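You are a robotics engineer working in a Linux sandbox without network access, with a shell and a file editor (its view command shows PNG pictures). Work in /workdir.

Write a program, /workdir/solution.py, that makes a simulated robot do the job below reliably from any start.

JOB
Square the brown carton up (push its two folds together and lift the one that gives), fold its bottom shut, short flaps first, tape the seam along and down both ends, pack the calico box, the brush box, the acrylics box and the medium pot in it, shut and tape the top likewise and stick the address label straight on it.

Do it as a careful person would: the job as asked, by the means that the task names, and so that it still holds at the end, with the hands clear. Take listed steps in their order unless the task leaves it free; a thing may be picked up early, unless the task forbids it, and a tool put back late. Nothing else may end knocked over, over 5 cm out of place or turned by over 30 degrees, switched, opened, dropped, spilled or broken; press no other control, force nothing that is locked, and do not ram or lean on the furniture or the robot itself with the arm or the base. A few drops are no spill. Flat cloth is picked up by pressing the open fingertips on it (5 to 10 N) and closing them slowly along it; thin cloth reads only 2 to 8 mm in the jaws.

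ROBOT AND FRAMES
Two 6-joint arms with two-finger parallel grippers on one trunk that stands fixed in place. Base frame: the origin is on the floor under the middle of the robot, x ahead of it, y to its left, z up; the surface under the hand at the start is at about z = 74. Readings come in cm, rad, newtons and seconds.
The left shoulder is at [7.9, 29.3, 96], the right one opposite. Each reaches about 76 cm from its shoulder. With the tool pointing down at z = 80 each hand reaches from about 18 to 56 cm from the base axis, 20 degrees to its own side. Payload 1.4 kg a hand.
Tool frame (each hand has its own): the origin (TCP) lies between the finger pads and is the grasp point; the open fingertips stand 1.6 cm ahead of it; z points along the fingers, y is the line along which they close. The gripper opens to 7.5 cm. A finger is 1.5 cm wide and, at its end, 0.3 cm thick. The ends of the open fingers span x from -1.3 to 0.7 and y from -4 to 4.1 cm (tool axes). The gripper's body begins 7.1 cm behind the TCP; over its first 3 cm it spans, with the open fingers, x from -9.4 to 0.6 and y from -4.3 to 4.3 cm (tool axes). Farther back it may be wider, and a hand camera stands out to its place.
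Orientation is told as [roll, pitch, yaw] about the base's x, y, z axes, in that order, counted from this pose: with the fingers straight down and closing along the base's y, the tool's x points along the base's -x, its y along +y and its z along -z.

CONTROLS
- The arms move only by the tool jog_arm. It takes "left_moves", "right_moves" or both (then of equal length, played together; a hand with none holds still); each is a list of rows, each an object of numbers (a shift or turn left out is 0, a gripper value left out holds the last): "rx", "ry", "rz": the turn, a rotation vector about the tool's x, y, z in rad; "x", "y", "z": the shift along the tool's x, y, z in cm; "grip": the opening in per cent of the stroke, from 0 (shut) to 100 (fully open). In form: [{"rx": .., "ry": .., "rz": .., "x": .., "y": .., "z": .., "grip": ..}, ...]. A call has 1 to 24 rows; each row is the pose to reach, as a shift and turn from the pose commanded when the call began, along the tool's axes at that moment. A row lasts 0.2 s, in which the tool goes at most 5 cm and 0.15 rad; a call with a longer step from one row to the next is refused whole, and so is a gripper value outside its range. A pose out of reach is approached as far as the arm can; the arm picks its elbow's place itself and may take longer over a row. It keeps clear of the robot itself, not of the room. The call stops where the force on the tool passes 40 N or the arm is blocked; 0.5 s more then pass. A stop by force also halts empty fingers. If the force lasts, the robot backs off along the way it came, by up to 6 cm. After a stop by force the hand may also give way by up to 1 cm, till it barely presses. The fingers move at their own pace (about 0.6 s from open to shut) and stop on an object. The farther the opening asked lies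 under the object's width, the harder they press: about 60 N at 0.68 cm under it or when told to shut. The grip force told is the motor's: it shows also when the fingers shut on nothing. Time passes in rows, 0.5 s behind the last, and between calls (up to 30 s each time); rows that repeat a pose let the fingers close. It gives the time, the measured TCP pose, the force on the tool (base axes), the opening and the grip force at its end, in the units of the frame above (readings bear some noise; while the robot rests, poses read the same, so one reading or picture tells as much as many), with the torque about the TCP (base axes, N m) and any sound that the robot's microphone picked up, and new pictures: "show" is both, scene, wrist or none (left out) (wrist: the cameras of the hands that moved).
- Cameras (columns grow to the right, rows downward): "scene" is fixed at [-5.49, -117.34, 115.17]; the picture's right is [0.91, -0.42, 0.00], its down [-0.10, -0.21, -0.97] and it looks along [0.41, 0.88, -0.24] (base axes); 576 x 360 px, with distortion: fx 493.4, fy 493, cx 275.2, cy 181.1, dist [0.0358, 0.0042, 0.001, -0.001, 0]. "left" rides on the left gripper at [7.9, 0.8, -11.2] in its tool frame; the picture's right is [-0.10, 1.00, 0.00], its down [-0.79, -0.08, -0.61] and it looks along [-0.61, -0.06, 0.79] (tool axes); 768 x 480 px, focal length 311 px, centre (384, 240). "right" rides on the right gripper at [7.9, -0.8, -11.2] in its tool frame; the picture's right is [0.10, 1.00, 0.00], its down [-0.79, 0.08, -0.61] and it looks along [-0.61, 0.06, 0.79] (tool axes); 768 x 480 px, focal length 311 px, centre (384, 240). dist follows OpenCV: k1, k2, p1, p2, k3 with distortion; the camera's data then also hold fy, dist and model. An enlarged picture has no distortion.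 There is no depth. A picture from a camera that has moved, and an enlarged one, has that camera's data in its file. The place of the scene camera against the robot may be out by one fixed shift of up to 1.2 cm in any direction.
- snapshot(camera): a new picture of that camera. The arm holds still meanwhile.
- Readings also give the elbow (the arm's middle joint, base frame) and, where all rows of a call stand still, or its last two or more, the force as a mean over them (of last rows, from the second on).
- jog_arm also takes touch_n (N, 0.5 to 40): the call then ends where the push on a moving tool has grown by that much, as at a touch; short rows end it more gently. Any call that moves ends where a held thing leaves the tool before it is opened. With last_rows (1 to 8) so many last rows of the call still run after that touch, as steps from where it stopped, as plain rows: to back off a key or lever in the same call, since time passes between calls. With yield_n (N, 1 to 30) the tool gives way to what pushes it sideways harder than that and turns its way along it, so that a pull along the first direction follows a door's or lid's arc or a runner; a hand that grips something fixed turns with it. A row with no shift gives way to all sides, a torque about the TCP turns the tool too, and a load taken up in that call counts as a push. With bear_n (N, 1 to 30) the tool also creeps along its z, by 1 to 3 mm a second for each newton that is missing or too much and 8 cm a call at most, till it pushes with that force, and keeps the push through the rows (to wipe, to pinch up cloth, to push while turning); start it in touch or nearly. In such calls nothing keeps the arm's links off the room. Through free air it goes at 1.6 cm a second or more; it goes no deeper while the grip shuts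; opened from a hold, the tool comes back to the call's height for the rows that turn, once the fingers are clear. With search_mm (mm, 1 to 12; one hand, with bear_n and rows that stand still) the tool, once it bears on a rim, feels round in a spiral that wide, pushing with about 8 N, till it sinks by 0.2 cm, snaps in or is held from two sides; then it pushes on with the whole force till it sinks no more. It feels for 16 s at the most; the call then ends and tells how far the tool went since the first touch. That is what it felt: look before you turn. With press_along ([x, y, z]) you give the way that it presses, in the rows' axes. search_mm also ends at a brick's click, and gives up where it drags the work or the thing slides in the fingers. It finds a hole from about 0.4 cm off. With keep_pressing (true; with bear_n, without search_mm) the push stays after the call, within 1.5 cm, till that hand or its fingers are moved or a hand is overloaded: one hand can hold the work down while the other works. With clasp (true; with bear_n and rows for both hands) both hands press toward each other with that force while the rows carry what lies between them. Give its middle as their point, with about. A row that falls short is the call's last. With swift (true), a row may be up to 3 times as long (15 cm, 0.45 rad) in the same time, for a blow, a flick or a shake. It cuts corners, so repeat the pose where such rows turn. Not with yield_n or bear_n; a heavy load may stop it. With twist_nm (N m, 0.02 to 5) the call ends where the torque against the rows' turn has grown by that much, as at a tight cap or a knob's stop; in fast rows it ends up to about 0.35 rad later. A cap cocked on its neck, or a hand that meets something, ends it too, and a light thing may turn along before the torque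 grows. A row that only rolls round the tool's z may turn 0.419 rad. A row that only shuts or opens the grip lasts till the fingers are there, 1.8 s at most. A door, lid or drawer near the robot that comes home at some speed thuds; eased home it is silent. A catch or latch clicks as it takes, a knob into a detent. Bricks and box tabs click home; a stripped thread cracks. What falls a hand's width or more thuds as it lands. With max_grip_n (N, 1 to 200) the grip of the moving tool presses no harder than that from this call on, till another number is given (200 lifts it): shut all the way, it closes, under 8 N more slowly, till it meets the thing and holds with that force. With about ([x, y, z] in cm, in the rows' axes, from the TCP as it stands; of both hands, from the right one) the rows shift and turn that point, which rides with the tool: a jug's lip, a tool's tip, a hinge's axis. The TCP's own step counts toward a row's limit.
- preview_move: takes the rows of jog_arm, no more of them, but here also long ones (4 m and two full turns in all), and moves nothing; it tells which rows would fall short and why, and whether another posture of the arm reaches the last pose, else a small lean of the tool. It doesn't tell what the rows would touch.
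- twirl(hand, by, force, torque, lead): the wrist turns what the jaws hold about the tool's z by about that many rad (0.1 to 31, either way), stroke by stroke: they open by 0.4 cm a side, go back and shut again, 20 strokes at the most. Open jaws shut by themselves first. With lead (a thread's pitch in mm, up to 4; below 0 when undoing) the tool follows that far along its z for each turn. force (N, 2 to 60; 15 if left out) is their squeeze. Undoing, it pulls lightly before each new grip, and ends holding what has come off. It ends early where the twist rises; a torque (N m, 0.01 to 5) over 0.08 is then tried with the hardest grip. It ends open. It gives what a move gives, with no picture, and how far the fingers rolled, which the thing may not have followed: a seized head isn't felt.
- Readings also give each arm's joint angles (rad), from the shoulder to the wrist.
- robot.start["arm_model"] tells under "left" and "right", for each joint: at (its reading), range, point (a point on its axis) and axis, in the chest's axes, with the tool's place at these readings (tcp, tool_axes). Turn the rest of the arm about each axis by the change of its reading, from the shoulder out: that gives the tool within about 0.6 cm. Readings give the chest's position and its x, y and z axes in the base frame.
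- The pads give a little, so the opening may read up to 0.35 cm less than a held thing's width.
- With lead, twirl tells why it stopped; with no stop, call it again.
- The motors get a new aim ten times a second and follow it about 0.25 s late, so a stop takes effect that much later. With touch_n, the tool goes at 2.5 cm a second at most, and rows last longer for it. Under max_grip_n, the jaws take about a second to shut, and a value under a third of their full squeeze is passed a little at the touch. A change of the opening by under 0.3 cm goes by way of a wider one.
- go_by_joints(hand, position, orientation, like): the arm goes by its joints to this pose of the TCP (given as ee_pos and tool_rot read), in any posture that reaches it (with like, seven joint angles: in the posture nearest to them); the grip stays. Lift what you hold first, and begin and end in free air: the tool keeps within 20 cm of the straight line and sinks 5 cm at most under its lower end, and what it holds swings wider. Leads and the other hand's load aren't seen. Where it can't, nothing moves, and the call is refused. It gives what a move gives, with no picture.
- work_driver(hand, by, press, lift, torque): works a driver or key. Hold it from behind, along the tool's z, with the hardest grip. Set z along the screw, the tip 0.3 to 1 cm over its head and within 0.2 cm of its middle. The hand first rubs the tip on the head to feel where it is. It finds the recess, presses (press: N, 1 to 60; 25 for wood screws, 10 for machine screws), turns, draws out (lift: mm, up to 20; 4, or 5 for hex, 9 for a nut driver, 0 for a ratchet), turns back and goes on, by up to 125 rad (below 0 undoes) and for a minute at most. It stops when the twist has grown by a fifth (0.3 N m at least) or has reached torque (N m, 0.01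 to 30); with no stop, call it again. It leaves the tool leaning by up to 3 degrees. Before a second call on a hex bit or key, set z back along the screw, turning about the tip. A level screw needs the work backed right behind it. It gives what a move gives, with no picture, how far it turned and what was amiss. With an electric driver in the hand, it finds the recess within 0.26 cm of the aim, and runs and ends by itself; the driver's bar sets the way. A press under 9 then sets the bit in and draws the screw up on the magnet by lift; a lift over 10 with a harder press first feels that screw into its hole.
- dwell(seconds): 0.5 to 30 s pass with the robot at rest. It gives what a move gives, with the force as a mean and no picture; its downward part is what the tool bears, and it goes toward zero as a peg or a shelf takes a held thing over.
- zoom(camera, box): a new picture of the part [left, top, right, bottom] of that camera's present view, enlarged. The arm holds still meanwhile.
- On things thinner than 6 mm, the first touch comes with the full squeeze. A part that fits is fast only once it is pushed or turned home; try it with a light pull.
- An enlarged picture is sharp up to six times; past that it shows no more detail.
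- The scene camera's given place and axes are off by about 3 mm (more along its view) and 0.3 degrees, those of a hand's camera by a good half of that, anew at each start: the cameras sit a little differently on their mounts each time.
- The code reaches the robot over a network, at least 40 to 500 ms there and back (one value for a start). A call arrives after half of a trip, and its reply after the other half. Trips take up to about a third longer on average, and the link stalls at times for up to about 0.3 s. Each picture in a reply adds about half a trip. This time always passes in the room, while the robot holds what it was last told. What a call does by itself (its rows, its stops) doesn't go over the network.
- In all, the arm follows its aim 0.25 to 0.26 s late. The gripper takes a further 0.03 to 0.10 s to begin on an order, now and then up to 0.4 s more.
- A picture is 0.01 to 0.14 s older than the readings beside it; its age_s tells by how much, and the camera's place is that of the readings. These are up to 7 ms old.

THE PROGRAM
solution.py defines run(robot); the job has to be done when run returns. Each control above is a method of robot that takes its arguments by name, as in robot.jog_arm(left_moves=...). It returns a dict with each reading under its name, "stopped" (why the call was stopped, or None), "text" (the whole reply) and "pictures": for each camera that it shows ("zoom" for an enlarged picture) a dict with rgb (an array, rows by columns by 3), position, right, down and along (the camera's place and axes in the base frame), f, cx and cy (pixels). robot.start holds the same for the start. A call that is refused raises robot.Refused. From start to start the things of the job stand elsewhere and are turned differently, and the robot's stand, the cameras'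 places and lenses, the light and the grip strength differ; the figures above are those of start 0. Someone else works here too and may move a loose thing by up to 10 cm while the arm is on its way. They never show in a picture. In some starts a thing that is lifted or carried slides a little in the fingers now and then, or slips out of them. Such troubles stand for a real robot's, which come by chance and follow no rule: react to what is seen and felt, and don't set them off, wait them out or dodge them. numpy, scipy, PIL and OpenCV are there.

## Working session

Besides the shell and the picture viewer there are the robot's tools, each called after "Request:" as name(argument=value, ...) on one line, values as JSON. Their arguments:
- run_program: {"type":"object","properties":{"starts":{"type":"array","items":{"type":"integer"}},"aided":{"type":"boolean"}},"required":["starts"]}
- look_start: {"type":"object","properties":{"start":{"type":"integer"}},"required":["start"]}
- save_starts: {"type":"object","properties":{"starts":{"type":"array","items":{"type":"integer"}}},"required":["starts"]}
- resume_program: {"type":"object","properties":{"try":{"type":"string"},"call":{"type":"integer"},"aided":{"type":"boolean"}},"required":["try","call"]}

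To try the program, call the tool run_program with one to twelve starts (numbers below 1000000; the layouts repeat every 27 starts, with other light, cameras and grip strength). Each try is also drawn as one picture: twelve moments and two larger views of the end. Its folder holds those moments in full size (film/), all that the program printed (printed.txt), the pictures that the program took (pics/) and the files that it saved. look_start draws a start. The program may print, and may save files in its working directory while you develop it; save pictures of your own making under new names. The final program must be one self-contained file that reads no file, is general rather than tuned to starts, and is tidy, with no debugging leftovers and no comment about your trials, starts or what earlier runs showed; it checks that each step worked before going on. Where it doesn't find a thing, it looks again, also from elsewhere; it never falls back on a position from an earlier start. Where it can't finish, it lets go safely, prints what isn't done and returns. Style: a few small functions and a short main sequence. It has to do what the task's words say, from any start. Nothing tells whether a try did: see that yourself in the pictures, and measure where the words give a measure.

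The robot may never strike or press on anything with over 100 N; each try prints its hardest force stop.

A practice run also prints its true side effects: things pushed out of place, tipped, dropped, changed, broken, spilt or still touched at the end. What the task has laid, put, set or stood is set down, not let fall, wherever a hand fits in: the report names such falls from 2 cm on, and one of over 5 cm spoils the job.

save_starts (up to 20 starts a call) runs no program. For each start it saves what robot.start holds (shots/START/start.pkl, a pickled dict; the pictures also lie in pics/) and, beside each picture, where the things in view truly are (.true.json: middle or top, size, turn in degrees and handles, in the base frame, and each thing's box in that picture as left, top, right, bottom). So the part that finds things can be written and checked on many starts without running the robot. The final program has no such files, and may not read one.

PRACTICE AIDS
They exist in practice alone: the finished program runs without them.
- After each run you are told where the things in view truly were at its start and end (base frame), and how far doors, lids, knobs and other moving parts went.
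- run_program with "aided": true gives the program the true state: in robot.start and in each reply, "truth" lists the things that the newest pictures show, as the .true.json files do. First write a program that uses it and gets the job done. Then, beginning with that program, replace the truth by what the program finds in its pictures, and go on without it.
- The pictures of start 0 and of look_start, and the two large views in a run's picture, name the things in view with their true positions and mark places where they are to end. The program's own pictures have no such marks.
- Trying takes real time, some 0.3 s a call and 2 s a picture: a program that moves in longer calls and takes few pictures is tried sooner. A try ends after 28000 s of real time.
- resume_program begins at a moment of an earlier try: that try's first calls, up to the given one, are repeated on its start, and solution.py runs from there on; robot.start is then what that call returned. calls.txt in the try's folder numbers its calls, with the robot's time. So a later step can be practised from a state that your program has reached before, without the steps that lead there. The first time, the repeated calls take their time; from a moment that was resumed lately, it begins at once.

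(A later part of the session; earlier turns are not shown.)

```bash
cd /workdir && cat src/b_calib.py src/c_survey.py src/d_see.py
```

```text
# ---------------------------------------------------------------- pictures and calibration

def paint(image, points, value):
    cv2.fillConvexPoly(image, cv2.convexHull(points.round().astype(np.int32)), value)


class View:
    """A picture with the place of its camera."""

    def __init__(self, picture, arm=None):
        self.rgb, self.arm = picture['rgb'], arm
        self.K = np.array([[picture['f'], 0, picture['cx'] - 0.5],
                           [0, picture.get('fy', picture['f']), picture['cy'] - 0.5], [0, 0, 1]])
        self.free = np.full(self.rgb.shape[:2], 255, np.uint8)
        if arm is None:
            self.T = pose(picture['position'], np.array([picture['right'], picture['down'], picture['along']]).T)
            if 'dist' in picture:
                self.rgb = cv2.undistort(self.rgb, self.K, np.array(picture['dist'], float))
        else:
            self.motors, self.grey = arm.joints - arm.offset, arm.grey
            self.T = arm.pose @ arm.camera
            self.mask_gripper(arm)

    def mask_gripper(self, arm):
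        half = arm.width / 2
        finger = np.array([[x, half + y, z] for xs, ys, z in (((-1.5, 0.9), (-0.3, 0.7), 2.0),
                                                            ((-9.4, 1.0), (-0.3, 2.2), -6.5))
                           for x in xs for y in ys])
        body = [[x, y, z] for x in (-9.4, 1.0) for y in (-max(half + 2.2, 4.4), max(half + 2.2, 4.4))
                for z in (-6.6, -12)]
        for part in (finger, finger * [1, -1, 1], body):
            paint(self.free, self.project(apply(arm.pose, part)), 0)

    def project(self, points):
        p = apply(inv(self.T), points) @ self.K.T
        return p[..., :2] / np.maximum(p[..., 2:], 0.5)

    def rays(self, pixels):
        pixels = np.asarray(pixels, float)
        ones = np.ones(pixels.shape[:-1] + (1,))
        return np.concatenate([pixels, ones], -1) @ np.linalg.inv(self.K).T @ self.T[:3, :3].T

    def cast(self, points, z):
        """The x and y at which the lines of sight through points meet a level."""
        rays = points - self.T[:3, 3]
        return self.T[:2, 3] + rays[:, :2] * (z - self.T[2, 3]) / np.minimum(rays[:, 2:], -5)

    def flatten(self, frame, size, scale):
        """The picture as it lies in a frame's xy plane (columns x, rows y), and where it is valid."""
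        H = self.K @ (inv(self.T) @ frame)[:3, [0, 1, 3]] / [scale, scale, 1]
        shape = int(size[0] * scale), int(size[1] * scale)
        flat = cv2.warpPerspective(self.rgb, H, shape, flags=cv2.WARP_INVERSE_MAP | cv2.INTER_LINEAR)
        valid = cv2.warpPerspective(self.free, H, shape, flags=cv2.WARP_INVERSE_MAP | cv2.INTER_NEAREST)
        rows, columns = np.ogrid[:shape[1], :shape[0]]
        valid[H[2, 0] * columns + H[2, 1] * rows + H[2, 2] < 1] = 0
        return flat, valid


def landmarks(view):
    """SIFT features of a picture, found in its view from above."""
    frame, scale = shift(10, -70, TABLE + 1.5), 8.0
    flat, valid = view.flatten(frame, (80, 115), scale)
    keys, codes = cv2.SIFT_create(1200, contrastThreshold=0.015).detectAndCompute(
        flat[:, :, 1], cv2.erode(valid, np.ones((9, 9))))
    keep = [i for i, key in enumerate(keys) if key.size < 13]
    places = apply(frame, np.reshape([(*keys[i].pt, 0) for i in keep], (-1, 3)) / scale)
    return dict(places=places, pixels=view.project(places), codes=codes[keep] if keep else np.zeros((0, 128)),
                angles=np.array([keys[i].angle for i in keep]))


def match(a, b, K):
    """Index pairs of the features that two pictures share."""
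    none = np.zeros((0, 2), int)
    if min(len(a['codes']), len(b['codes'])) < 15:
        return none
    d = (a['codes'] ** 2).sum(1)[:, None] + (b['codes'] ** 2).sum(1) - 2 * a['codes'] @ b['codes'].T
    d[np.abs(wrap(a['angles'][:, None] - b['angles'])) > 30] = 1e9
    for axis in (0, 1):
        d[np.abs(a['places'][:, axis, None] - b['places'][:, axis]) > 14] = 1e9
    i, j = np.arange(len(d)), d.argmin(1)
    good = (d[i, j] < 0.6 * np.partition(d, 1, axis=1)[:, 1]) & (d[i, j] < 260 ** 2) & (d.argmin(0)[j] == i)
    i, j = i[good], j[good]
    if len(i) < 12:
        return none
    fits = cv2.findEssentialMat(a['pixels'][i], b['pixels'][j], K, cv2.RANSAC, 0.999, 1.0)[1]
    return none if fits is None or np.count_nonzero(fits) < 10 else np.c_[i, j][fits.ravel() > 0]


def tracks(views):
    """Features seen in three pictures or more: rough places, and (picture, feature, pixel) sightings."""
    marks = [landmarks(view) for view in views]
    first = np.cumsum([0] + [len(m['pixels']) for m in marks])
    links = np.concatenate([match(marks[a], marks[b], views[a].K) + first[[a, b]]
                            for a, b in itertools.combinations(range(len(views)), 2)])
    graph = sparse.coo_matrix((np.ones(len(links)), links.T), shape=(first[-1],) * 2)
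    label = connected_components(graph, directed=False)[1]
    owner = np.repeat(np.arange(len(views)), np.diff(first))
    pixels, places = (np.concatenate([m[key] for m in marks]) for key in ('pixels', 'places'))
    groups = [np.flatnonzero(label == k) for k in np.flatnonzero(np.bincount(label) >= 3)]
    groups = [g for g in groups if len(set(owner[g])) == len(g)]
    if len(groups) < 30:
        raise Unfinished('the cameras show too little to calibrate the arms')
    seen = np.concatenate(groups)
    feature = np.repeat(np.arange(len(groups)), [len(g) for g in groups])
    return np.array([places[g].mean(0) for g in groups]), owner[seen], feature, pixels[seen]


def error_prior(views):
    """Inverse covariance of each picture's six joint errors and three shifts.

    One arm's pictures share their zero errors, and these leave the fingertips within millimetres."""
    zero = np.diag(np.r_[np.radians([0.6, 0.5, 0.6, 2.3, 2.3, 2.5]), 0.17, 0.17, 0.2] ** 2)
    scatter = np.diag(np.r_[np.radians([0.17, 0.17, 0.17, 0.3, 0.3, 0.45]), 0.05, 0.05, 0.05] ** 2)
    covariance = np.kron(np.eye(len(views)), scatter)
    for arm in {view.arm for view in views}:
        T, points, axes = arm.chain(np.array([0.1, 0.5, 1.58, 1.08, 1.65, 0.4]))
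        tie = np.eye(9)
        tie[6:, :6] = -np.cross(axes, T[:3, 3] - points).T
        own = [float(view.arm is arm) for view in views]
        covariance += np.kron(np.outer(own, own), tie @ zero @ tie.T)
    return np.linalg.inv(covariance)


def calibrate(views):
    """Bundle adjustment for the arms' zero errors; it also corrects the pictures' places."""
    X, picture, feature, pixels = tracks(views)
    K, prior, errors = views[0].K, error_prior(views), np.zeros((len(views), 9))
    for step in range(30):
        chains = [v.arm.chain(v.motors + e[:6]) for v, e in zip(views, errors)]
        for view, chain, error in zip(views, chains, errors):
            view.T = shift(*error[6:]) @ chain[0] @ view.arm.camera
        T = np.array([v.T for v in views])[picture]
        points, axes = (np.array([c[k] for c in chains])[picture] for k in (1, 2))
        p = np.einsum('nji,nj->ni', T[:, :3, :3], X[feature] - T[:, :3, 3])
        miss = p[:, :2] / p[:, 2:] * K[0, 0] + K[:2, 2] - pixels
        weight = 1.5 / np.sqrt(1 + (miss ** 2).sum(1) / max(0.7, 40 * 0.75 ** step) ** 2)
        lens = np.concatenate([np.broadcast_to(np.eye(2), (len(p), 2, 2)), -p[:, :2, None] / p[:, 2:, None]], 2)
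        JX = lens * (K[0, 0] * weight / p[:, 2])[:, None, None] @ T[:, :3, :3].transpose(0, 2, 1)
        Jq = np.concatenate([-JX @ np.cross(axes, X[feature][:, None] - points).transpose(0, 2, 1), -JX], 2)
        change, moved = schur_step(Jq, JX, miss * weight[:, None], picture, feature, prior, errors)
        errors, X = errors + change, X + np.clip(moved, -4, 4)
    for arm in {view.arm for view in views}:
        mean = np.mean([e for v, e in zip(views, errors) if v.arm is arm], axis=0)
        arm.offset, arm.drift, arm.goal = mean[:6], mean[6:], arm.goal + mean[:6]


def schur_step(Jq, JX, miss, picture, feature, prior, errors):
    """One Gauss-Newton step for the pictures' errors and the features' places."""
    (n, k), m = errors.shape, feature.max() + 1
    U, V, W = np.zeros((n, k, n, k)), np.tile(np.eye(3) * 1e-3, (m, 1, 1)), np.zeros((m, n, k, 3))
    gq, gX = np.zeros((n, k)), np.zeros((m, 3))
    np.add.at(U, (picture, slice(None), picture), Jq.transpose(0, 2, 1) @ Jq)
    np.add.at(V, feature, JX.transpose(0, 2, 1) @ JX)
    np.add.at(W, (feature, picture), Jq.transpose(0, 2, 1) @ JX)
    np.add.at(gq, picture, np.einsum('nij,ni->nj', Jq, miss))
    np.add.at(gX, feature, np.einsum('nij,ni->nj', JX, miss))
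    W, V = W.reshape(m, k * n, 3), np.linalg.inv(V)
    WV = W @ V
    S = U.reshape(k * n, k * n) + prior - np.tensordot(WV, W, ([0, 2], [0, 2]))
    change = -np.linalg.solve(S, gq.ravel() + prior @ errors.ravel() - np.einsum('mij,mj->i', WV, gX))
    return change.reshape(n, k), -np.einsum('mij,mj->mi', V, gX + change @ W)


SURVEY = {'left': [[0.21, -0.39, 2.58, 0.19, 1.08, 0.49], [-0.14, -0.49, 2.1, 1.19, 0.86, 0.14],
                   [0.91, -0.3, 1.88, 1.25, 2.25, 0.07], [1.14, -0.61, 2.64, 0.71, 2.29, -0.9],
                   [0.48, 0.34, 1.12, 1.43, 1.8, -1.06]],
          'right': [[0.4, 0.45, 1.16, 1.39, 1.44, 0.19], [0.94, -0.56, 2.48, 0.68, 2.34, 0.11],
                    [-0.09, -1.0, 2.5, 1.01, 1.18, -1.67], [-0.35, -0.1, 2.27, 1.23, 0.59, -1.22],
                    [-0.27, 0.26, 1.86, 1.34, 1.0, -0.25]]}
OVERVIEW = {'left': [[40, 22, TABLE], [45, 4, TABLE]], 'right': [[50, -24, TABLE], [60, -52, TABLE]]}


def survey(rig):
    """Look at the table from several postures and calibrate the arms on these pictures."""
    views = [View(rig.robot.start['pictures'][hand], rig.arms[hand]) for hand in HANDS]
    postures = [SURVEY[hand] + [rig.arms[hand].vantage(point, 42) for point in OVERVIEW[hand]] for hand in HANDS]
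    for left, right in zip(*postures):
        rig.swing(left, right, hold=4)
        views += [rig.look(hand) for hand in HANDS]
    calibrate(views)
    return views


# ---------------------------------------------------------------- finding shapes in pictures

TINTS = {'table': (-0.19, 0.18, 0.8), 'card': (0.15, -0.27, 0.7), 'tape': (0.36, -0.55, 0.6),
         'cream': (-0.04, -0.07, 1.15), 'red': (0.75, -0.1, 0.55), 'blue': (-0.52, 0.48, 0.4),
         'green': (-0.55, -0.3, 0.4), 'white': (-0.1, 0.12, 1.35), 'black': (-0.07, 0.09, 0.15),
         'grey': (0.01, -0.01, 0.15)}   # log red and blue over green, and log brightness, against the gripper


def tint(rgb):
    return np.log(rgb + 4.0) @ np.array([[1, 0, 1 / 3], [-1, -1, 1 / 3], [0, 1, 1 / 3]])


def likeness(view, rgb, names):
    """How likely it is that pixels of a view have one of the named colours."""
    weights = np.array([1, 1, 0.25]) / 0.07
    known = np.array(list(TINTS.values())) * weights
    odds = (tint(rgb) - tint(view.grey)) * weights @ known.T - (known ** 2).sum(1) / 2
    odds = np.exp(odds - odds.max(-1, keepdims=True))
    return odds @ np.isin(list(TINTS), names) / odds.sum(-1)


def chart(views, names, frame, size, scale):
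    """For each cell of a plane: in how many views it has a named colour, and in how many it is seen."""
    votes, seen = np.zeros((2, int(size[1] * scale), int(size[0] * scale)), np.float32)
    for view in views:
        flat, valid = view.flatten(frame, size, scale)
        votes[valid > 0] += likeness(view, flat[valid > 0], names)
        seen += valid > 0
    return votes, seen


def prism(outline, low, high):
    return np.array([[x, y, z] for z in (low, high) for x, y in outline], float)


def block(xs, ys, zs):
    return prism([(xs[0], ys[0]), (xs[1], ys[0]), (xs[1], ys[1]), (xs[0], ys[1])], *zs)


def drum(x, y, radius, zs):
    return prism([(x, y) + radius * toward(a, 0)[:2] for a in range(0, 360, 20)], *zs)


def spot(views, names, slices, middle, reach, bearings):
    """The x, y and bearing at which slices (level, parts that the last view casts on it) best match a colour."""
    scale, last = 2, views[-1]
    shadows = [[[last.cast(apply(on_table(*middle[:2], bearing), part), TABLE + z) - middle[:2] for part in parts]
                for z, parts in slices] for bearing in bearings]
    half = int(max(np.abs(part).max() for shadow in shadows for parts in shadow for part in parts)) + 3
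    corner, size = np.subtract(middle[:2], reach + half), [2 * (reach + half)] * 2
    charts = [chart(views, names, shift(*corner, TABLE + z), size, scale) for z, _ in slices]
    charts = [(votes - 0.4 * seen) / (seen + 0.5) for votes, seen in charts]
    found = []
    for bearing, shadow in zip(bearings, shadows):
        score = 0
        for evidence, parts in zip(charts, shadow):
            inside = np.zeros([2 * half * scale + 1] * 2, np.float32)
            for part in parts:
                paint(inside, (part + half) * scale, 1)
            rim = cv2.dilate(inside, cv2.getStructuringElement(cv2.MORPH_ELLIPSE, (7, 7))) - inside
            score = score + cv2.matchTemplate(evidence, inside / inside.sum() - rim / rim.sum(), cv2.TM_CCORR)
        _, best, _, cell = cv2.minMaxLoc(score)
        found.append((best, *corner + half + np.array(cell) / scale, bearing))
    return max(found)[1:]


def first_hit(solids, eye, rays):
    """How far along each ray it meets the first of some prisms."""
    nearest = np.full(len(rays), np.inf)
    for solid in solids:
        low, high = np.split(solid, 2)
        up = high[:1] - low[:1]
        normals = unit(np.r_[np.cross(np.roll(low, -1, 0) - low, up), up, -up])
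        slopes = rays @ normals.T + 1e-12
        meets = (((np.r_[low, high[:1], low[:1]] - eye) * normals).sum(1) - 0.02) / slopes
        enter, leave = np.where(slopes < 0, meets, 0).max(1), np.where(slopes > 0, meets, np.inf).min(1)
        nearest = np.where(enter < leave, np.minimum(nearest, enter), nearest)
    return nearest


def edge_marks(solids, spacing):
    """Marks along the edges of prisms, as weights of their corners, and the like for the edges' directions."""
    corners, marks, along, first = np.concatenate(solids), [], [], 0
    pick = np.eye(len(corners))
    for n in (len(solid) // 2 for solid in solids):
        for i in range(n):
            for a, b in first + np.array([(i, (i + 1) % n), (n + i, n + (i + 1) % n), (i, n + i)][:2 + (n == 4)]):
                count = round(np.linalg.norm(corners[a] - corners[b]) / spacing)
                marks += [pick[a] + (pick[b] - pick[a]) * (k + 0.5) / count for k in range(count)]
                along += [pick[b] - pick[a]] * count
        first += 2 * n
    return np.array(marks), np.array(along)


def edges_near(view, names, solids, points, along, span):
    """Which edge marks a view sees, their normals, which lie on the outline, and edge strength across them."""
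    eye, pixels = view.T[:3, 3], view.project(points)
    normals = unit(view.project(points + 0.01 * along) - pixels + 1e-9)[:, ::-1] * [1, -1]
    ahead, behind = (np.isfinite(first_hit(solids, eye, view.rays(pixels + s * normals))) for s in (1.5, -1.5))
    normals[ahead] *= -1
    grid = (pixels[:, None] + normals[:, None] * np.arange(-span - 3, span + 4)[:, None]).astype(np.float32)
    rgb = cv2.remap(view.rgb, grid, None, cv2.INTER_LINEAR).astype(float)
    free = cv2.remap(view.free, grid, None, cv2.INTER_NEAREST) > 0
    seen = (first_hit(solids, eye, points - eye) > 1) & free[:, span] & free[:, span + 6]
    like, outline = likeness(view, rgb, names), ahead != behind
    step = np.linalg.norm(rgb[:, 4:-2] - rgb[:, 2:-4], axis=2) * free[:, 6:] * free[:, :-6]
    peak = cv2.dilate(step, np.ones((1, 5)))
    sides = like[:, :-6] * np.where(outline[:, None], 1 - 0.8 * like[:, 6:], 0.5 * like[:, 6:])
    return seen, normals, outline, sides * (step / (peak + 1e-6)) ** 4 * np.tanh((peak / 20) ** 2)


def fit(views, names, shape, guess, spread, blur=1.0):
    """The parameters at which a shape's edges lie on those in the views, and the share of its outline that does."""
    values = np.array(guess, float)
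    marks, along = edge_marks(shape(values), 0.5 if len(shape(values)) < 3 else 1.0)
    for width in np.geomspace(blur, 0.2, 9):
        solids = shape(values)
        corners = np.concatenate(solids)
        points = marks @ corners
        nudged = np.array([marks @ np.concatenate(shape(values + 0.01 * e)) for e in np.diag(spread)])
        normal, pull, support = np.eye(len(values)), (guess - values) / spread, []
        for view in views:
            scale = view.K[0, 0] / np.maximum(apply(inv(view.T), points)[:, 2:], 8)
            span = int(min(2.2 * width * np.median(scale), 40)) + 3
            seen, normals, outline, strength = edges_near(view, names, solids, points, along @ corners, span)
            offsets = np.arange(-span, span + 1) / scale
            odds = strength * np.exp(-offsets ** 2 / (2 * (width ** 2 + scale ** -2))) * seen[:, None]
            trust = odds.sum(1) / (odds.sum(1) + 0.4)
            miss = (odds * offsets).sum(1) / (odds.sum(1) + 1e-9)
            J = ((view.project(nudged) - view.project(points)) * normals).sum(2).T / scale / 0.01
            normal += J.T * trust @ J / (1.5 * width) ** 2
            pull += J.T * trust @ miss / (1.5 * width) ** 2
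            support += list(trust[seen & outline] > 0.4)
        values += 1.3 * np.linalg.solve(normal, pull) * spread
    return values, sum(support) / (len(support) + 8)
```

```bash
cd /workdir && cat src/e_things.py src/f_bench.py
```

```text
# ---------------------------------------------------------------- the things of the job

class Thing:
    """A rigid thing on the table: the prisms that show its colours, and its x, y and bearing."""
    weight, grip_force = 1.0, 30

    def __init__(self, name, colours, solids, symmetry=180, values=(45, -15, 0)):
        self.name, self.colours, self.solids, self.symmetry = name, colours, solids, symmetry
        self.size = np.r_[np.ptp(solids[0], axis=0)[:2], solids[0][:, 2].max()]
        self.values = np.array(values, float)

    @property
    def pose(self):
        return on_table(*self.values[:3])

    def shape(self, values):
        return [apply(on_table(*values), solid) for solid in self.solids]

    def bulk(self):
        return self.solids

    def foot(self):
        return np.concatenate([lattice(*np.linspace(s.min(0), s.max(0), 7).T[:2], [0]) for s in self.bulk()])

    def distance(self, points):
        local = apply(inv(self.pose), points)
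        return min(np.maximum(s.min(0) - 9 * UP - local, local - s.max(0)).max(-1).min() for s in self.bulk())

    def grasp(self, bearing=0, along=0, lean=0, side=0):
        """The tool's pose in the thing's frame."""
        tips = turn('z', bearing) @ shift(along, 0, max(self.size[2] - 2.7, 0.6))
        return tips @ turn('x', side) @ turn('y', lean) @ DOWN @ shift(*-TIP)

    def styles(self):
        """The ways to grasp it, each with how awkward it is."""
        slack = min(self.size[0] / 2 - 2.2, 5)
        options = itertools.product(range(0, 360, max(self.symmetry, 20)), {slack * k / 2 for k in range(-2, 3)},
                                    range(-30, 31, 10), (0, -12, 12))
        return {style: np.abs(style) @ [0, 0.4, 0.07, 0.2] for style in options}

    def find(self, views, reach):
        """Search so far round its last place; tells whether it is there."""
        levels = {z for solid in self.solids for z in solid[:, 2]}
        slices = [(z, [solid[solid[:, 2] == z] for solid in self.solids if z in solid[:, 2]]) for z in levels]
        bearings = self.values[2] + wrap(np.arange(0, self.symmetry, 6), self.symmetry)
        guess = np.array(spot(views, self.colours, slices, self.values, reach, bearings))
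        return self.accept(*fit(views[-4:], self.colours, self.shape, guess, np.array([1, 1, 6]), 0.6))

    def accept(self, values, support):
        if support > 0.45:
            self.values = values
        return support > 0.45


class Gun(Thing):
    ROLLER = np.array([14.15, -5.05, 2.75])
    weight, grip_force = 4.0, 200

    def __init__(self):
        super().__init__('tape gun', ['red'], [block((-15.35, -3.4), (-2.8, -0.6), (1.1, 4.7)),
                                              drum(3.7, 1.0, 3.6, (5.2, 5.4))], 360, (55, -45, 0))

    def bulk(self):
        return [self.solids[0], drum(3.7, 1.0, 5.3, (0, 5.8)), block((6, 15.4), (-6.3, -1), (0, 5.4))]

    def grasp(self, bearing=0, along=0, lean=0, side=0):
        return shift(along - 5.5, -1.7, 2.8) @ turn('y', -lean) @ turn('z', bearing) @ DOWN

    def styles(self):
        return {(0, along, lean): abs(lean - 30) / 15 - along for along in (-0.5, -2, -4) for lean in range(20, 51, 5)}


class Label(Thing):
    def __init__(self):
        super().__init__('address label', ['white'], [block((-4.5, 4.5), (-3, 3), (7.42, 7.52))])

    def bulk(self):
        return self.solids + [block((-2.1, 9.7), (-6, 6), (0, 7.5))]


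FAR, LEFT, NEAR, RIGHT = range(4)


class Carton(Thing):
    """The carton: x, y and bearing of its middle, the angle of its walls and those of its eight flaps.

    Its x runs along its length, away from the left arm. Lying, its first four flaps face the robot."""
    DOUBT = {'lying': (8, 0.1, 0.1), 'bottom up': (3, 6, 3), 'upright': (2, 6, 0.1)}   # walls, upper and lower flaps

    def __init__(self):
        self.name, self.colours, self.stance = 'carton', ['card', 'tape'], 'lying'
        self.values = np.r_[45.0, -20.0, -90.0, 2.0, np.zeros(8)]

    def body(self, values):
        """The frame in the middle of the walls, with its z toward the first four flaps."""
        height = {'lying': 0.35 + 7.5 * np.sin(np.radians(values[3])), 'bottom up': 12.4, 'upright': 5.15}
        return on_table(*values[:3]) @ shift(z=height[self.stance]) @ turn('x', 90 * (self.stance == 'lying'))

    @property
    def mouth(self):
        return self.pose @ shift(z=self.rim)

    @property
    def rim(self):
        """The height of the long flaps' upper hinges."""
        return self.body(self.values)[2, 3] - TABLE + 4.8

    def turn_to(self, stance, place):
        if stance == 'lying':
            self.values[3:] = np.r_[180 - self.values[3], np.zeros(4), np.full(4, 90)]
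        self.stance, self.values[:3] = stance, place

    def shape(self, values):
        across, solids = 7.5 * toward(values[3], 0), []
        for side, middle in enumerate(([11, 0, 0], across, [-11, 0, 0], -across)):
            half, rim, bearing = (11, 4.8, 90 * side) if side % 2 else (7.5, 4.45, values[3] + 90 * side - 90)
            wall = self.body(values) @ shift(*middle) @ turn('z', bearing)
            solids.append(apply(wall, block((0, 0.35), (-half, half), (-rim, rim))))
            for end in (0, 1):
                hinge = wall @ turn('x', 180 * end) @ shift(z=rim) @ turn('y', -values[4 + 4 * end + side])
                solids.append(apply(hinge, block((0, 0.35), (0.3 - half, half - 0.3), (0, 7.5))))
        return solids

    def bulk(self):
        length, width = np.abs(7.5 * toward(self.values[3], 0)[:2]) + (11.35, 0.35)
        if self.stance == 'lying':
            return [block((-length, length), (-12.3, 12.3), (0, 2 * width))]
        flaps = 7.5 * np.cos(np.radians(self.values[4:8])).max()
        return [block((-length, length), (-width, width), (0, self.rim + max(flaps, 0.35)))]

    def find(self, views, reach, forms=()):
        """Search round its last place, as it was or in other forms (angles of the walls and upper flaps)."""
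        spread = np.r_[1.5, 1.5, 6, np.repeat(self.DOUBT[self.stance], (1, 4, 4))]
        bearings, fits = self.values[2] + np.arange(-3, 3.1, 0.4) * min(reach, 15), []
        for form in (self.values[3:8], *forms):
            parts = np.array(self.shape(np.r_[0, 0, 0, form, self.values[8:]])) - TABLE * UP
            place = spot(views if form[0] < 12 else views[-1:], self.colours, [(parts[..., 2].mean(), parts)],
                         self.values, reach, bearings)
            guess = np.r_[place, form, self.values[8:]]
            for blur in (1.8, 0.9):
                fits.append(fit(views[-4:], self.colours, self.shape, guess, spread, blur))
                guess[:3] = fits[-1][0][:3]
        return self.accept(*max(fits, key=lambda found: found[1]))


def goods():
    return [Thing('calico box', ['cream', 'white'], [block((-8.5, 8.5), (-2, 2), (3.5, 3.6))]),
            Thing('brush box', ['red'], [block((-8.25, 8.25), (-1.5, 1.5), (0, 2))]),
            Thing('acrylics box', ['blue'], [block((-5, 5), (-2.6, 2.6), (0, 3.4))]),
            Thing('medium pot', ['green'], [drum(0, 0, 2.2, (0, 3.8))], 6)]


# ---------------------------------------------------------------- the bench: looking, finding room and carrying

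class Bench:
    """The things on the table, and where there is room between them."""
    CORNER = np.array([0, -90, TABLE])

    def __init__(self, rig):
        views = survey(rig)
        self.rig, self.carton, self.gun, self.label, self.goods = rig, Carton(), Gun(), Label(), goods()
        self.things = [self.carton, self.gun, self.label] + self.goods
        for thing in [thing for thing in self.things if not thing.find(views, 50)]:
            self.locate(thing)
        votes, seen = chart(views, ['table'], shift(*self.CORNER), (100, 150), 1)
        self.bare = np.uint8(votes > 0.3 * seen + 0.2)
        for thing in self.things:
            paint(self.bare, (apply(thing.pose, thing.foot()) - self.CORNER)[:, :2], 1)
        self.bare = cv2.erode(cv2.dilate(cv2.medianBlur(self.bare, 3), np.ones((13, 13))), np.ones((15, 15)))

    def travel(self, left=None, right=None, jaws=(None, None)):
        """Take the hands over all things to poses or postures, and set their jaws on the way."""
        top = max(solid[:, 2].max() for thing in self.things for solid in thing.bulk())
        grips = {hand: np.repeat([arm.width, width], 2)
                 for (hand, arm), width in zip(self.rig.arms.items(), jaws) if width is not None}
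        return self.rig.swing(left, right, over=top + 2.5, grips=grips, hold=3)

    def visit(self, arm, end, width=7.5):
        """Take one hand somewhere, and the other out of its way."""
        ends = {other.hand: PARK[other.hand] for other in self.rig.free_arms()}
        return self.travel(**{**ends, arm.hand: end}, jaws=[width if hand == arm.hand else None for hand in HANDS])

    def locate(self, thing, *forms):
        """Look at a thing; where it is not seen, look again from elsewhere."""
        target = thing.pose[:3, 3] + UP * thing.bulk()[0][:, 2].max() * 0.7
        arms, views = sorted(self.rig.free_arms(), key=lambda arm: np.linalg.norm(arm.base - target)), []
        for k, (arm, reach) in enumerate(((arms[0], 10), (arms[-1], 20), (arms[0], 50))):
            back = k + 2 * (self.rig.right not in arms)
            self.visit(arm, arm.vantage(target, (36, 42, 46, 48, 46)[back], (60, 50, 40, 45, 30)[back]))
            self.view = self.rig.look(arm.hand)
            views.append(self.view)
            if thing.find(views, reach, *forms):
                return thing.pose
        raise Unfinished(f'the {thing.name} is not to be found')

    def clearance(self, points, ignored):
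        return min(thing.distance(points) for thing in self.others(ignored))

    def others(self, thing):
        return [other for other in self.things if other is not thing]

    def places(self, thing, wish, turns, others, margin=1.5):
        """Places on the bare table that keep clear of others, the nearest to the wished one first."""
        steps = np.arange(-30, 31, 1.5)
        changes, foot = lattice(steps, steps, turns), thing.foot()
        for values in wish + changes[np.argsort(np.linalg.norm(changes * [1, 1, 0.15], axis=1))]:
            points = apply(on_table(*values), foot)
            columns, rows = np.clip((points - self.CORNER)[:, :2].round(), 0, [99, 149]).astype(int).T
            if self.bare[rows, columns].all() and all(other.distance(points) > margin for other in others):
                yield values

    def holds(self, thing, T, arms, styles):
        """The arms and styles of grasp that can take a thing at a pose, best first, each with its cost."""
        options, hand = [], np.r_[hull(thing.size[1] + 1.6), hull(7.5) - 9 * UP]
        for arm, (style, cost) in itertools.product(arms, styles.items()):
            tool = T @ thing.grasp(*style)
            if reaches(arm, tool):
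                room = min(self.clearance(apply(tool, hand), thing), self.carton.distance(apply(tool, hand)) - 1)
                options.append((cost + 8 * max(0.8 - room, 0) + 0.2 * abs(arm.ik(tool)[0][5]), arm, style))
        return sorted(options, key=lambda option: option[0])

    def plan(self, thing, places):
        """An arm and a grasp that take a thing to one of the first places."""
        options = self.holds(thing, thing.pose, self.rig.free_arms(), thing.styles())
        options = [(arm, thing.grasp(*style)) for cost, arm, style in options if cost < options[0][0] + 4][:60]
        for place in itertools.islice(places, 400):
            for arm, grasp in options:
                T = on_table(*place) @ grasp
                if reaches(arm, T) and self.clearance(apply(T, hull(thing.size[1] + 1.6)), thing) > 1:
                    return arm, grasp, place
        raise Unfinished(f'the {thing.name} cannot be moved to a free place')


def reaches(arm, T):
    farther = shift(*toward(heading(T[:3, 3] - arm.base), 0) + 4 * UP)
    return arm.ik(T)[1] > 0.05 and arm.ik(farther @ T)[1] > -0.03


def has(arm, thing):
    return abs(arm.width - thing.size[1] + 0.1) < 0.6


def take(bench, thing, arm, grasp):
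    """Grip a thing after a last look at it; tells whether the hand has it."""
    rig, hand, expected = bench.rig, arm.hand, thing.pose
    bench.visit(arm, expected @ grasp @ shift(z=-9))
    if not thing.find([rig.look(hand)], 4) or np.any(np.greater(gap(expected, thing.pose), (2, 12))):
        return False
    rig.move(**{hand: thing.pose @ grasp @ shift(z=-4)}, grips={hand: thing.size[1] + 1.6}, hold=2)
    rig.settle(hand, tries=2)
    rig.move(**{hand: thing.pose @ grasp}, speed=7)
    rig.grip(thing.grip_force, **{hand: 0})
    arm.weight, arm.weight_at = thing.weight, apply(inv(grasp), thing.solids[-1].mean(0))
    return has(arm, thing)


def lift_off(arm, height):
    """The way that eases a hand's push and raises it."""
    return [(shift(z=z) @ arm.fk(arm.goal), FREE) for z in (0, height)]


def let_go(rig, arm, width):
    arm.weight, arm.tip = 0.0, TIP
    rig.move(**{arm.hand: arm.fk(arm.goal)}, grips={arm.hand: [0, 0, width, width]}, hold=4)
    rig.move(**{arm.hand: lift_off(arm, 5)}, hold=0)


def carry(bench, thing, places):
    """Carry a thing, as low as the others allow, to the first of some places that a hand can serve."""
    rig = bench.rig
    for _ in range(5):
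        arm, grasp, place = bench.plan(thing, places())
        T, load = on_table(*place) @ grasp, np.r_[apply(inv(grasp), thing.foot()), hull(thing.size[1])]
        if take(bench, thing, arm, grasp):
            for lift in (3, 4.8, 9.5, 20):
                over = apply(grasp, hull(0))[:, 2].min() + lift
                if all(bench.clearance(apply(arm.fk(q), load), thing) > 0.9 for q in arm.route(T, over)[5:-5]):
                    break
            rig.swing(**{arm.hand: shift(z=1.5) @ T}, over=over)
        if arm.weight and has(arm, thing):
            rig.move(**{arm.hand: shift(z=-0.2) @ T}, speed=5)
            let_go(rig, arm, thing.size[1] + 2)
            thing.values = place
            return
        let_go(rig, arm, 7.5)
        bench.locate(thing)
    raise Unfinished(f'the {thing.name} could not be carried')
```

```bash
cd /workdir && cat src/g_square.py src/h_close.py
```

```text
# ---------------------------------------------------------------- squaring the carton up

def space(xs, ys, values=(0, 0, 0)):
    return Thing('space', [], [block(xs, ys, (0, 9))], values=values)


def make_room(bench):
    """Choose where the carton is to be squared and where it is to stand, and move the goods out of the way."""
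    fixtures = [bench.label, bench.gun]
    flat = next(bench.places(space((-25, 19), (-7, 14)), (47.5, -23.5, -78), range(-48, 1, 6), fixtures), None)
    stand = next(bench.places(space((-6, 16), (-7, 12)), (44.3, -15, -42), [0], [bench.label]), None)
    if flat is None or stand is None:
        raise Unfinished('there is no room to work')
    kept = [space((-22.5, 19), (-12.3, 12.3), values) for values in (flat, bench.carton.values[:3])]
    kept.append(space((-13, 17), (-12.3, 12.3), stand))
    for thing in bench.goods:
        if min(room.distance(apply(thing.pose, thing.foot())) for room in kept) < 0.3:
            wish = np.r_[thing.values[:2] + 8 * unit(bench.rig.left.base[:2] - thing.values[:2]), thing.values[2]]
            carry(bench, thing, lambda: bench.places(thing, wish, range(-90, 91, 15), kept + bench.others(thing)))
    return flat, stand


def at_fold(arm, C, point, squeeze=0.0, lift=0.0, tilt=0.0):
    """Shut fingertips beside a point of the lying carton, and their push."""
    along = [tilt + 0.18 - 0.1 * arm.side, 0.25, -1]
    T = C @ shift(0.3 * arm.side) @ hand_at(point, along, [0, -1, 0])
    return arm.within_reach(T, 0.15), C[:3, :3] @ [-arm.side * squeeze, 0, lift]


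def at_folds(rig, *stages):
    """Both hands' ways through stages of (carton's pose, distance from its fold, height, squeeze, lift)."""
    return [[at_fold(arm, C, [arm.side * (18.5 + off), -1, z], *push) for C, off, z, *push in stages]
            for arm in rig.arms.values()]


def span(rig):
    return np.linalg.norm(apply(rig.left.pose, TIP) - apply(rig.right.pose, TIP))


def touch_folds(bench):
    """Take the flat carton between the fingertips; tells whether it is between them."""
    rig, C = bench.rig, bench.carton.pose
    bench.travel(*(way[0][0] for way in at_folds(rig, (C, 1.8, 2.5))), jaws=(0, 0))
    rig.move(*at_folds(rig, (C, 1.8, 0.3), (C, 1.6, 0.3, 0, -4), (C, 0, 0.3, 3, -4), (C, 0, 0.3, 9, -4)), speed=7)
    return span(rig) > 36.3


def slide_flat(bench, place):
    """Slide the flat carton between the fingertips to a place."""
    rig, C, goal = bench.rig, bench.carton.pose, on_table(*place)
    if touch_folds(bench):
        rig.move(*at_folds(rig, *((blend(C, goal, s), 0, 0.5, 8) for s in np.linspace(0, 1, 5))), speed=8)
        bench.carton.values[:3], C = place, goal
    rig.move(*at_folds(rig, (C, 0, 0.5), (C, 1, 1), (C, 1.5, 3)))


def right_fold(angle, y):
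    """Where the right fold is, from the middle of the lower wall, when the walls stand at an angle."""
    return np.array([11, y, 0.3]) + 15 * toward(0, -angle)


def push_folds(bench, peak):
    """Push the two folds together, and lift the right one as it gives."""
    rig, B = bench.rig, bench.carton.pose @ shift(-7.5)

    def follow(*steps):
        stop, push = [], []
        for angle, force in steps:
            fold = right_fold(angle, -1)
            stop.append(at_fold(rig.left, B, [-11, -1, 0.3], 0.6 * force, -12, max(angle - 45, 0) / 120))
            squeeze, _, down = force * unit(fold - [-11, -1, 0.3])
            push.append(at_fold(rig.right, B, fold - 0.55 * UP, squeeze, -down))
        return rig.move(stop, push, speed=8)
    if touch_folds(bench):
        follow((2, 9), (2, 18))
        follow((6, peak), (20, peak - 5), (30, 16), (45, 11)); say('45','l','r')
        if span(rig) < 36.3:
            follow((60, 8), (75, 6), (90, 5), (75, 4), (60, 3), (40, 0))
        else:
            follow((20, 8), (2, 6), (2, 0))
    rig.move([at_fold(rig.left, B, [-11 - z / 2, -1, 0.3 + z]) for z in (0, 4)],
             [at_fold(rig.right, B, [x, -1, 9]) for x in (25, 27)])
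    bench.carton.values[:4] = *apply(B, [5.8, 0, 0])[:2], heading(B[:3, 0]), 40


def set_walls(bench, seconds):
    """Pin the carton down by a flap and hold its walls far past square, so that they spring back to square."""
    rig, carton = bench.rig, bench.carton
    angle = carton.values[3]
    B = carton.pose @ shift(-7.5 * np.cos(np.radians(angle)))

    def pin(y, z, press=0):
        return B @ hand_at([-1.5, y, z], [0.55, 0.7, -0.8], [-1, 0, 0]), -press * UP

    def wall(a, off=0.5):
        return at_fold(rig.right, B, right_fold(a, -3) - 2.5 * toward(0, -max(a, 90)) + [off, 0, 0], tilt=-a / 300)
    bench.travel(pin(-14.5, 2)[0], wall(angle, 2.5)[0], jaws=(0, 0))
    rig.move([pin(-10, 1.8), pin(-10, 0.8), pin(-10, 0.8, 12)], speed=8)
    rig.move(right=[wall(a) for a in np.linspace(angle, 139, 11)], speed=10); say('over','l','r')
    rig.robot.dwell(seconds=seconds)
    rig.move(right=[wall(a) for a in np.linspace(130, 80, 5)] + [wall(80, 2)], speed=12)
    rig.move([pin(-10, 0.8), pin(-10.5, 2.5), pin(-14.5, 3)], speed=8)
    carton.values[:4] = *B[:2, 3], carton.values[2], 90


def square_up(bench, place):
    carton = bench.carton
    for attempt in range(9):
        C = bench.locate(carton, [(angle, 0, 0, 0, 0) for angle in (2, 25, 50, 75, 105) if attempt])
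        angle = carton.values[3]
        if angle > 86:
            return
        if angle > 20:
            set_walls(bench, 6)
        elif np.any(np.greater(gap(C, on_table(*place)), (3, 8))):
            slide_flat(bench, place)
        else:
            push_folds(bench, min(26 + attempt, 32))
    raise Unfinished('the carton did not come square')


def clasp(axis, roll, off=0.0, force=0.0):
    """Both hands' stages for holding the carton by its ends: two left fingers turn it on one right finger."""
    left = axis @ shift(-11.35 - off) @ turn('x', roll) @ turn('y', 120) @ shift(*-TIP)
    right = axis @ hand_at([11.35, 0, 0], [-0.42, 0.75, -0.5], [0, -0.5, -0.75], TIP + [0, 4.05, 0])
    return (left, force * axis[:3, 0]), (right, -force * axis[:3, 0])


def quarter_turn(bench, place, stance):
    """Lift the carton, turn its upper side away from the robot and set it down at a place."""
    rig, carton = bench.rig, bench.carton
    pivot = 1.5 * UP * (stance == 'upright')
    start = pose(apply(carton.body(carton.values), pivot), carton.pose[:3, :3])
    bench.travel(*(T for T, _ in clasp(start, 45, 3)), jaws=(5.5, 1))
    rig.settle(*HANDS, tries=1)
    rig.move(*in_step(clasp(start, 45), clasp(start, 45, 0, 6)), speed=4, grips=dict(right=[1, 7.5, 7.5])); say('clasp','l','r')
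    carton.turn_to(stance, place)
    end = pose(apply(carton.body(carton.values), pivot), carton.pose[:3, :3])
    high = [shift(z=TABLE + 16.5 - axis[2, 3]) @ axis for axis in (start, end)]
    rig.move(*in_step(*(clasp(blend(*high, s), 45 - 90 * s, 0, 6) for s in np.linspace(0, 1, 10)),
                      clasp(end, -45, 0, 6)), speed=8); say('down','l','r')
    rig.move(*in_step(clasp(end, -45), clasp(end, -45, 3)), speed=6, grips=dict(right=[7.5, 7.5, 1]))


def in_step(*pairs):
    return map(list, zip(*pairs))


def turn_carton(bench, place, *stances):
    for stance in stances:
        quarter_turn(bench, place, stance)
        bench.locate(bench.carton)


# ---------------------------------------------------------------- folding and taping

def on_flap(side, angle, up, along=0.0, out=0.35):
    """A point by a flap, from the middle of the carton's mouth."""
    hinge = shift(7.5) if side % 2 else shift(11, 0, -0.4)
    return apply(turn('z', 90 * side) @ hinge @ turn('y', -angle), [out, along, up])


def edge_at(point, bearing, dip, back=0.0):
    """The fingers' straight edge on a point, so far back from their tips."""
    return hand_at(point, toward(bearing, dip), -UP, EDGE - back * UP)


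def astride(side, angle, x, up, bearing, dip, out=0.17):
    """The jaws on both faces of a long flap."""
    sign = 2 - side
    return shift(y=7.5 * sign) @ turn('x', sign * angle) @ edge_at([x, sign * out, up], bearing, dip)


def pressing(K, side, angle, along, out=0.5, force=None):
    """The right fingertips, nearly upright, on a flap, and their push against its spring."""
    T = hand_at(on_flap(side, angle, 5.5, along, out), toward(70, 82), [-1, -0.5, 0], EDGE)
    return K @ T, against(K, side, angle, force) * (out < 1)


def against(K, side, angle, force=None):
    return (force or np.interp(angle, [0, 20, 90], [0, 4, 5.5])) * K[:3, :3] @ toward(90 * side + 180, angle)


def fold_short_flaps(bench):
    """Fold both short flaps and hold them, with the left jaws astride the right long flap."""
    rig, K = bench.rig, bench.carton.mouth

    def near(angle):
        point = on_flap(NEAR, angle, np.interp(angle, [50, 90], [5.5, 4.5]), 7, 0.6)
        return K @ edge_at(point, 5, 30), against(K, NEAR, angle)
    bench.travel(near(-25)[0], pressing(K, FAR, -25, -3)[0], jaws=(7.5, 0))
    rig.settle(*HANDS, tries=1)
    rig.move(*in_step(*((near(a), pressing(K, FAR, min(a, 70), -3)) for a in range(-5, 96, 10))), speed=6); say('short','l','r')
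    steps = [(50, -3, 1), (30, -3, 2), (30, 3.5, 2), (32, 3.5, 1)] + [(a, 3.5) for a in range(47, 98, 10)]
    rig.move(right=[pressing(K, FAR, *step) for step in steps], speed=8); say('far','l','r')


def fold_right_flap(bench):
    """Roll the right long flap over the short ones with the left jaws, and hold it shut with the right hand."""
    rig, K = bench.rig, bench.carton.mouth

    def roll(angle, press=0, bearing=22):
        return K @ astride(RIGHT, angle, -6.5, np.interp(angle, [30, 70], [-0.2, 1.2]), bearing, 30, -0.43), -press * UP
    rig.move([roll(0, 5, 8), roll(0, 4)], speed=5, grips=dict(left=[7.5, 1.7])); say('shut','l')
    rig.move([roll(a, 4) for a in range(10, 71, 5)], speed=7); say('roll','l')
    rig.move(right=[pressing(K, FAR, 90, 3.5, out) for out in (1, 7.5)] + [pressing(K, RIGHT, 55, 5.5, 4)]
             + [(pressing(K, RIGHT, 58, 5.5)[0], press * UP) for press in (0, -5)], speed=10); say('took','r')
    rig.move([roll(58)] + [K @ astride(RIGHT, 56, x, 2.3, 15, 30, 0.3) for x in (-9, -14)], speed=8); say('off','r')
    rig.move(right=[pressing(K, RIGHT, a, 5.5, force=a / 8) for a in (65, 75, 85, 90)], speed=6); say('first','r')
    bench.carton.values[4:8] = 90, 0, 90, 90


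def fold_left_flap(bench):
    """Crease the left long flap in a pinch, then lay the left fingers across both long flaps."""
    rig, K = bench.rig, bench.carton.mouth

    def pinch(angle, x=-7.5):
        return K @ astride(LEFT, angle, x, 4.5, 0, 20)

    def bar(angle, press=0, above=0):
        bearing = np.interp(angle, [35, 80], [-50, -72])
        return K @ edge_at(on_flap(LEFT, angle, 7.5) + above * UP, bearing, 8, 2.4), -press * UP
    bench.travel(pinch(0, -14.5), jaws=(5, None))
    rig.move(pinch(0), speed=10)
    rig.grip(25, left=0); say(f'pinch {rig.left.width}','l')
    rig.move([pinch(a) for a in range(5, 76, 5)], speed=8, hold=9); say('75','l','r'); shot('75',K[:3,3])
    rig.move([pinch(a) for a in range(70, 34, -5)], speed=8, grips=dict(left=[0.8, 1.5, 4]))
    rig.move([pinch(35, -14), shift(z=6) @ K @ astride(LEFT, 10, -14, 5, -20, 15), bar(33, 0, 3), bar(33, 0, 1)],
             grips=dict(left=[4, 4, 1])); say('pre')
    rig.move([bar(45)] + [bar(a, 5 + 3 * (a > 70)) for a in range(50, 91, 10)], speed=6); say('90','l','r')
    rig.move(right=lift_off(rig.right, 4)); say('held','l')
    bench.carton.values[4:8] = 90


def fold_shut(bench):
    fold_short_flaps(bench)
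    for step in (fold_right_flap, fold_left_flap):
        step(bench)
        bench.locate(bench.carton)


def ready_gun(bench):
    """Lay the tape gun so that the right hand can take it the way that it tapes; gives that grasp."""
    gun, arm = bench.gun, bench.rig.right
    grasp, kept = gun.grasp(180, 0, 20), [space((-12, 21), (-20, 8), bench.carton.values[:3])] + bench.others(gun)
    if arm.ik(gun.pose @ grasp)[1] < -0.03:
        carry(bench, gun, lambda: (place for place in bench.places(gun, (58, -50, 48), range(-12, 25, 6), kept)
                                   if reaches(arm, on_table(*place) @ grasp)))
    return grasp


def take_gun(bench):
    """Take the tape gun for taping; gives the hand's pose on it."""
    for _ in range(4):
        grasp = ready_gun(bench)
        if take(bench, bench.gun, bench.rig.right, grasp):
            bench.gun.find([bench.rig.look('right')], 2)
            return inv(bench.gun.pose) @ bench.rig.right.pose
        let_go(bench.rig, bench.rig.right, 7.5)
        bench.locate(bench.gun)
    raise Unfinished('the tape gun could not be taken')


class Roller:
    """Leads the roller of the held tape gun: x runs along the seam, z is the height over it."""

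    def __init__(self, bench, grasp):
        self.rig, self.arm, self.grasp = bench.rig, bench.rig.right, grasp
        self.K = bench.carton.mouth @ shift(z=0.35)
        self.arm.tip = apply(inv(grasp), Gun.ROLLER); G['held']=inv(grasp)

    @property
    def place(self):
        return apply(inv(self.K) @ self.arm.pose, self.arm.tip)[::2]

    def stage(self, x, z, tilt, push_x=0.0, push_z=0.0):
        away = np.interp(x, [-12.3, -10.5], [8, 0])   # from the left elbow
        T = self.K @ shift(x, 0, z) @ turn('x', 90 + away) @ turn('z', tilt - 90) @ shift(*-Gun.ROLLER)
        return T @ self.grasp, self.K[:3, :3] @ [push_x, 0, push_z]

    def roll(self, *steps, braced=False, speed=3, hold=0):
        """Take the roller through steps; a bracing left hand pushes back."""
        way, left = [self.stage(*step) for step in steps], self.rig.left
        brace = [(left.fk(left.goal), left.push * UP - [0.6, 0.6, 0] * push) for _, push in way]
        self.rig.move(brace if braced else None, way, speed=speed, hold=hold); say(_v(steps[-1]),'r')
        return self.place

    def roll_to(self, x, z, tilt, push_x=0.0, push_z=0.0, **options):
        """Bring the roller to a place, making up for the soft arm's lag."""
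        aim, pressed = np.array([x, z], float), np.abs([push_x, push_z]) > 1
        for _ in range(4):
            lag = (x, z) - self.roll((*aim, tilt, push_x, push_z), hold=1, **options)
            if np.abs(lag * pressed).max() > 2:
                raise Unfinished('the tape gun ran off the carton')
            if np.abs(lag * ~pressed).max() < 0.5:
                break
            aim += 0.6 * lag * ~pressed
        return self.place

    def up_far_end(self):
        self.roll((17, -5, 10), (14.5, -5, 8), speed=10)
        self.roll((12.6, -5, 5))
        wall = self.roll_to(12.7, -5, 5, -5, braced=True)[0]
        self.roll_to(wall, -0.8, 5, -5, braced=True)
        self.roll((wall, -0.8, 5), (wall, 2.4, 2), braced=True)
        self.K = self.K @ shift(wall - 12.65)

    def along_seam(self):
        self.roll_to(9.6, 2.3, 0)
        x, top = self.roll((9.7, 1, 0), hold=2)
        top = self.roll((x, top, 0, -0.3, -7), hold=2)[1]
        top = self.roll_to(5.7, top, 10, -0.5, -7)[1]
        self.rig.move(lift_off(self.rig.left, 2) + [self.K @ edge_at([0, 9, 2], -72, 15)])
        for x, tilt in ((-2, 25), (-7.5, 38), (-9.6, 42)):
            top = self.roll_to(x, top, tilt, -0.8, -7.5, speed=4)[1]
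        return top

    def down_near_end(self, top):
        brace = self.K @ edge_at([1, 4.5, 0], -78, 25)
        self.roll((*self.place, 42), (-11.5, top + 0.3, 45), (-13.5, top - 0.8, 47))
        self.rig.move([shift(z=2) @ brace, brace, (brace, -13 * UP)], speed=8); say('brace','l')
        self.roll_to(-13.5, -1.4, 47)
        wall = self.roll((-12.3, -1.4, 47), hold=2)[0]
        wall = self.roll_to(wall, -1.4, 47, 6, braced=True)[0]
        self.roll_to(wall, -5.6, 47, 6, braced=True); shot('down',self.K[:3,3],18)
        self.roll((wall, -5.3, 47, 2), (wall - 0.4, -5.3, 28, 2), (wall - 2.4, -5, 28), braced=True, speed=4)


def run_tape(bench, grasp):
    """Roll the tape up the far end, along the seam and down the near end, and cut it there."""
    rig, arm, roller = bench.rig, bench.rig.right, Roller(bench, grasp)
    rig.move(right=lift_off(arm, 6), speed=10)
    clear = arm.posture(shift(z=15) @ arm.fk(arm.goal)) * [1, 1, 1, 1, 1, 0] - [0.2, 0, 0, 0, 0, 0]
    rig.swing(right=clear, hold=0)
    rig.swing(right=roller.stage(24, 4, 10)[0], hold=0)
    with contextlib.suppress(Unfinished):
        roller.up_far_end()
        roller.down_near_end(roller.along_seam())
    x, z = roller.place
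    rig.move(lift_off(rig.left, 5), [(arm.pose, FREE), roller.stage(1.08 * x, 6, 20 - 0.7 * x)], speed=10)
    rig.swing(PARK['left'], over=bench.carton.rim + 2.5)
    roller.roll((16, 6, 25), (24, 4, 10), speed=18)
    rig.swing(right=clear, hold=0)


def shows_tape(view, K, x, z):
    """Whether the card on both sides of the seam has another colour than the card beside it."""
    pixels = view.project(apply(K, lattice([x], (-1, 1, -4.2, 4.2), [z + 0.35])))
    colours = tint(np.array([cv2.getRectSubPix(view.rgb, (3, 3), pixel).mean((0, 1)) for pixel in pixels]))
    G.setdefault('con',[]).append(np.linalg.norm(colours[:2, :2] - colours[2:, :2], axis=1).min())
    return np.linalg.norm(colours[:2, :2] - colours[2:, :2], axis=1).min() > 0.07


def taped(bench):
    """Look at the seam and at both ends; tells for each mark on them whether it is under tape."""
    rig, carton = bench.rig, bench.carton
    bench.locate(carton)
    K, marks = carton.mouth, []
    for arm, x, bearing, distance in ((rig.right, 17, 115, 28), (rig.left, -11, -8, 35)):
        bench.visit(arm, arm.vantage(apply(K, [x, 0, -3]), distance, 40, carton.values[2] + bearing))
        view = rig.look(arm.hand); view.info = 'carton', carton.values.copy(), carton.stance, True; keep('end',view)
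        marks += [shows_tape(view, K, 11.35 * arm.side, z) for z in (-1.7, -3.2, -4.7)]
    marks += [shows_tape(bench.view, K, x, 0) for x in np.linspace(-9.8, 9.8, 12)]
    print('tape',_v(np.array(G.pop('con'))*100,0))
    return marks


def tape_seam(bench):
    rig, gun, grasp = bench.rig, bench.gun, take_gun(bench)
    run_tape(bench, grasp)
    rig.swing(right=shift(z=2) @ gun.pose @ grasp, over=21)
    rig.move(right=gun.pose @ grasp, speed=4); say('laid','r')
    let_go(rig, rig.right, 5); G['held']=None
    taped(bench)
```

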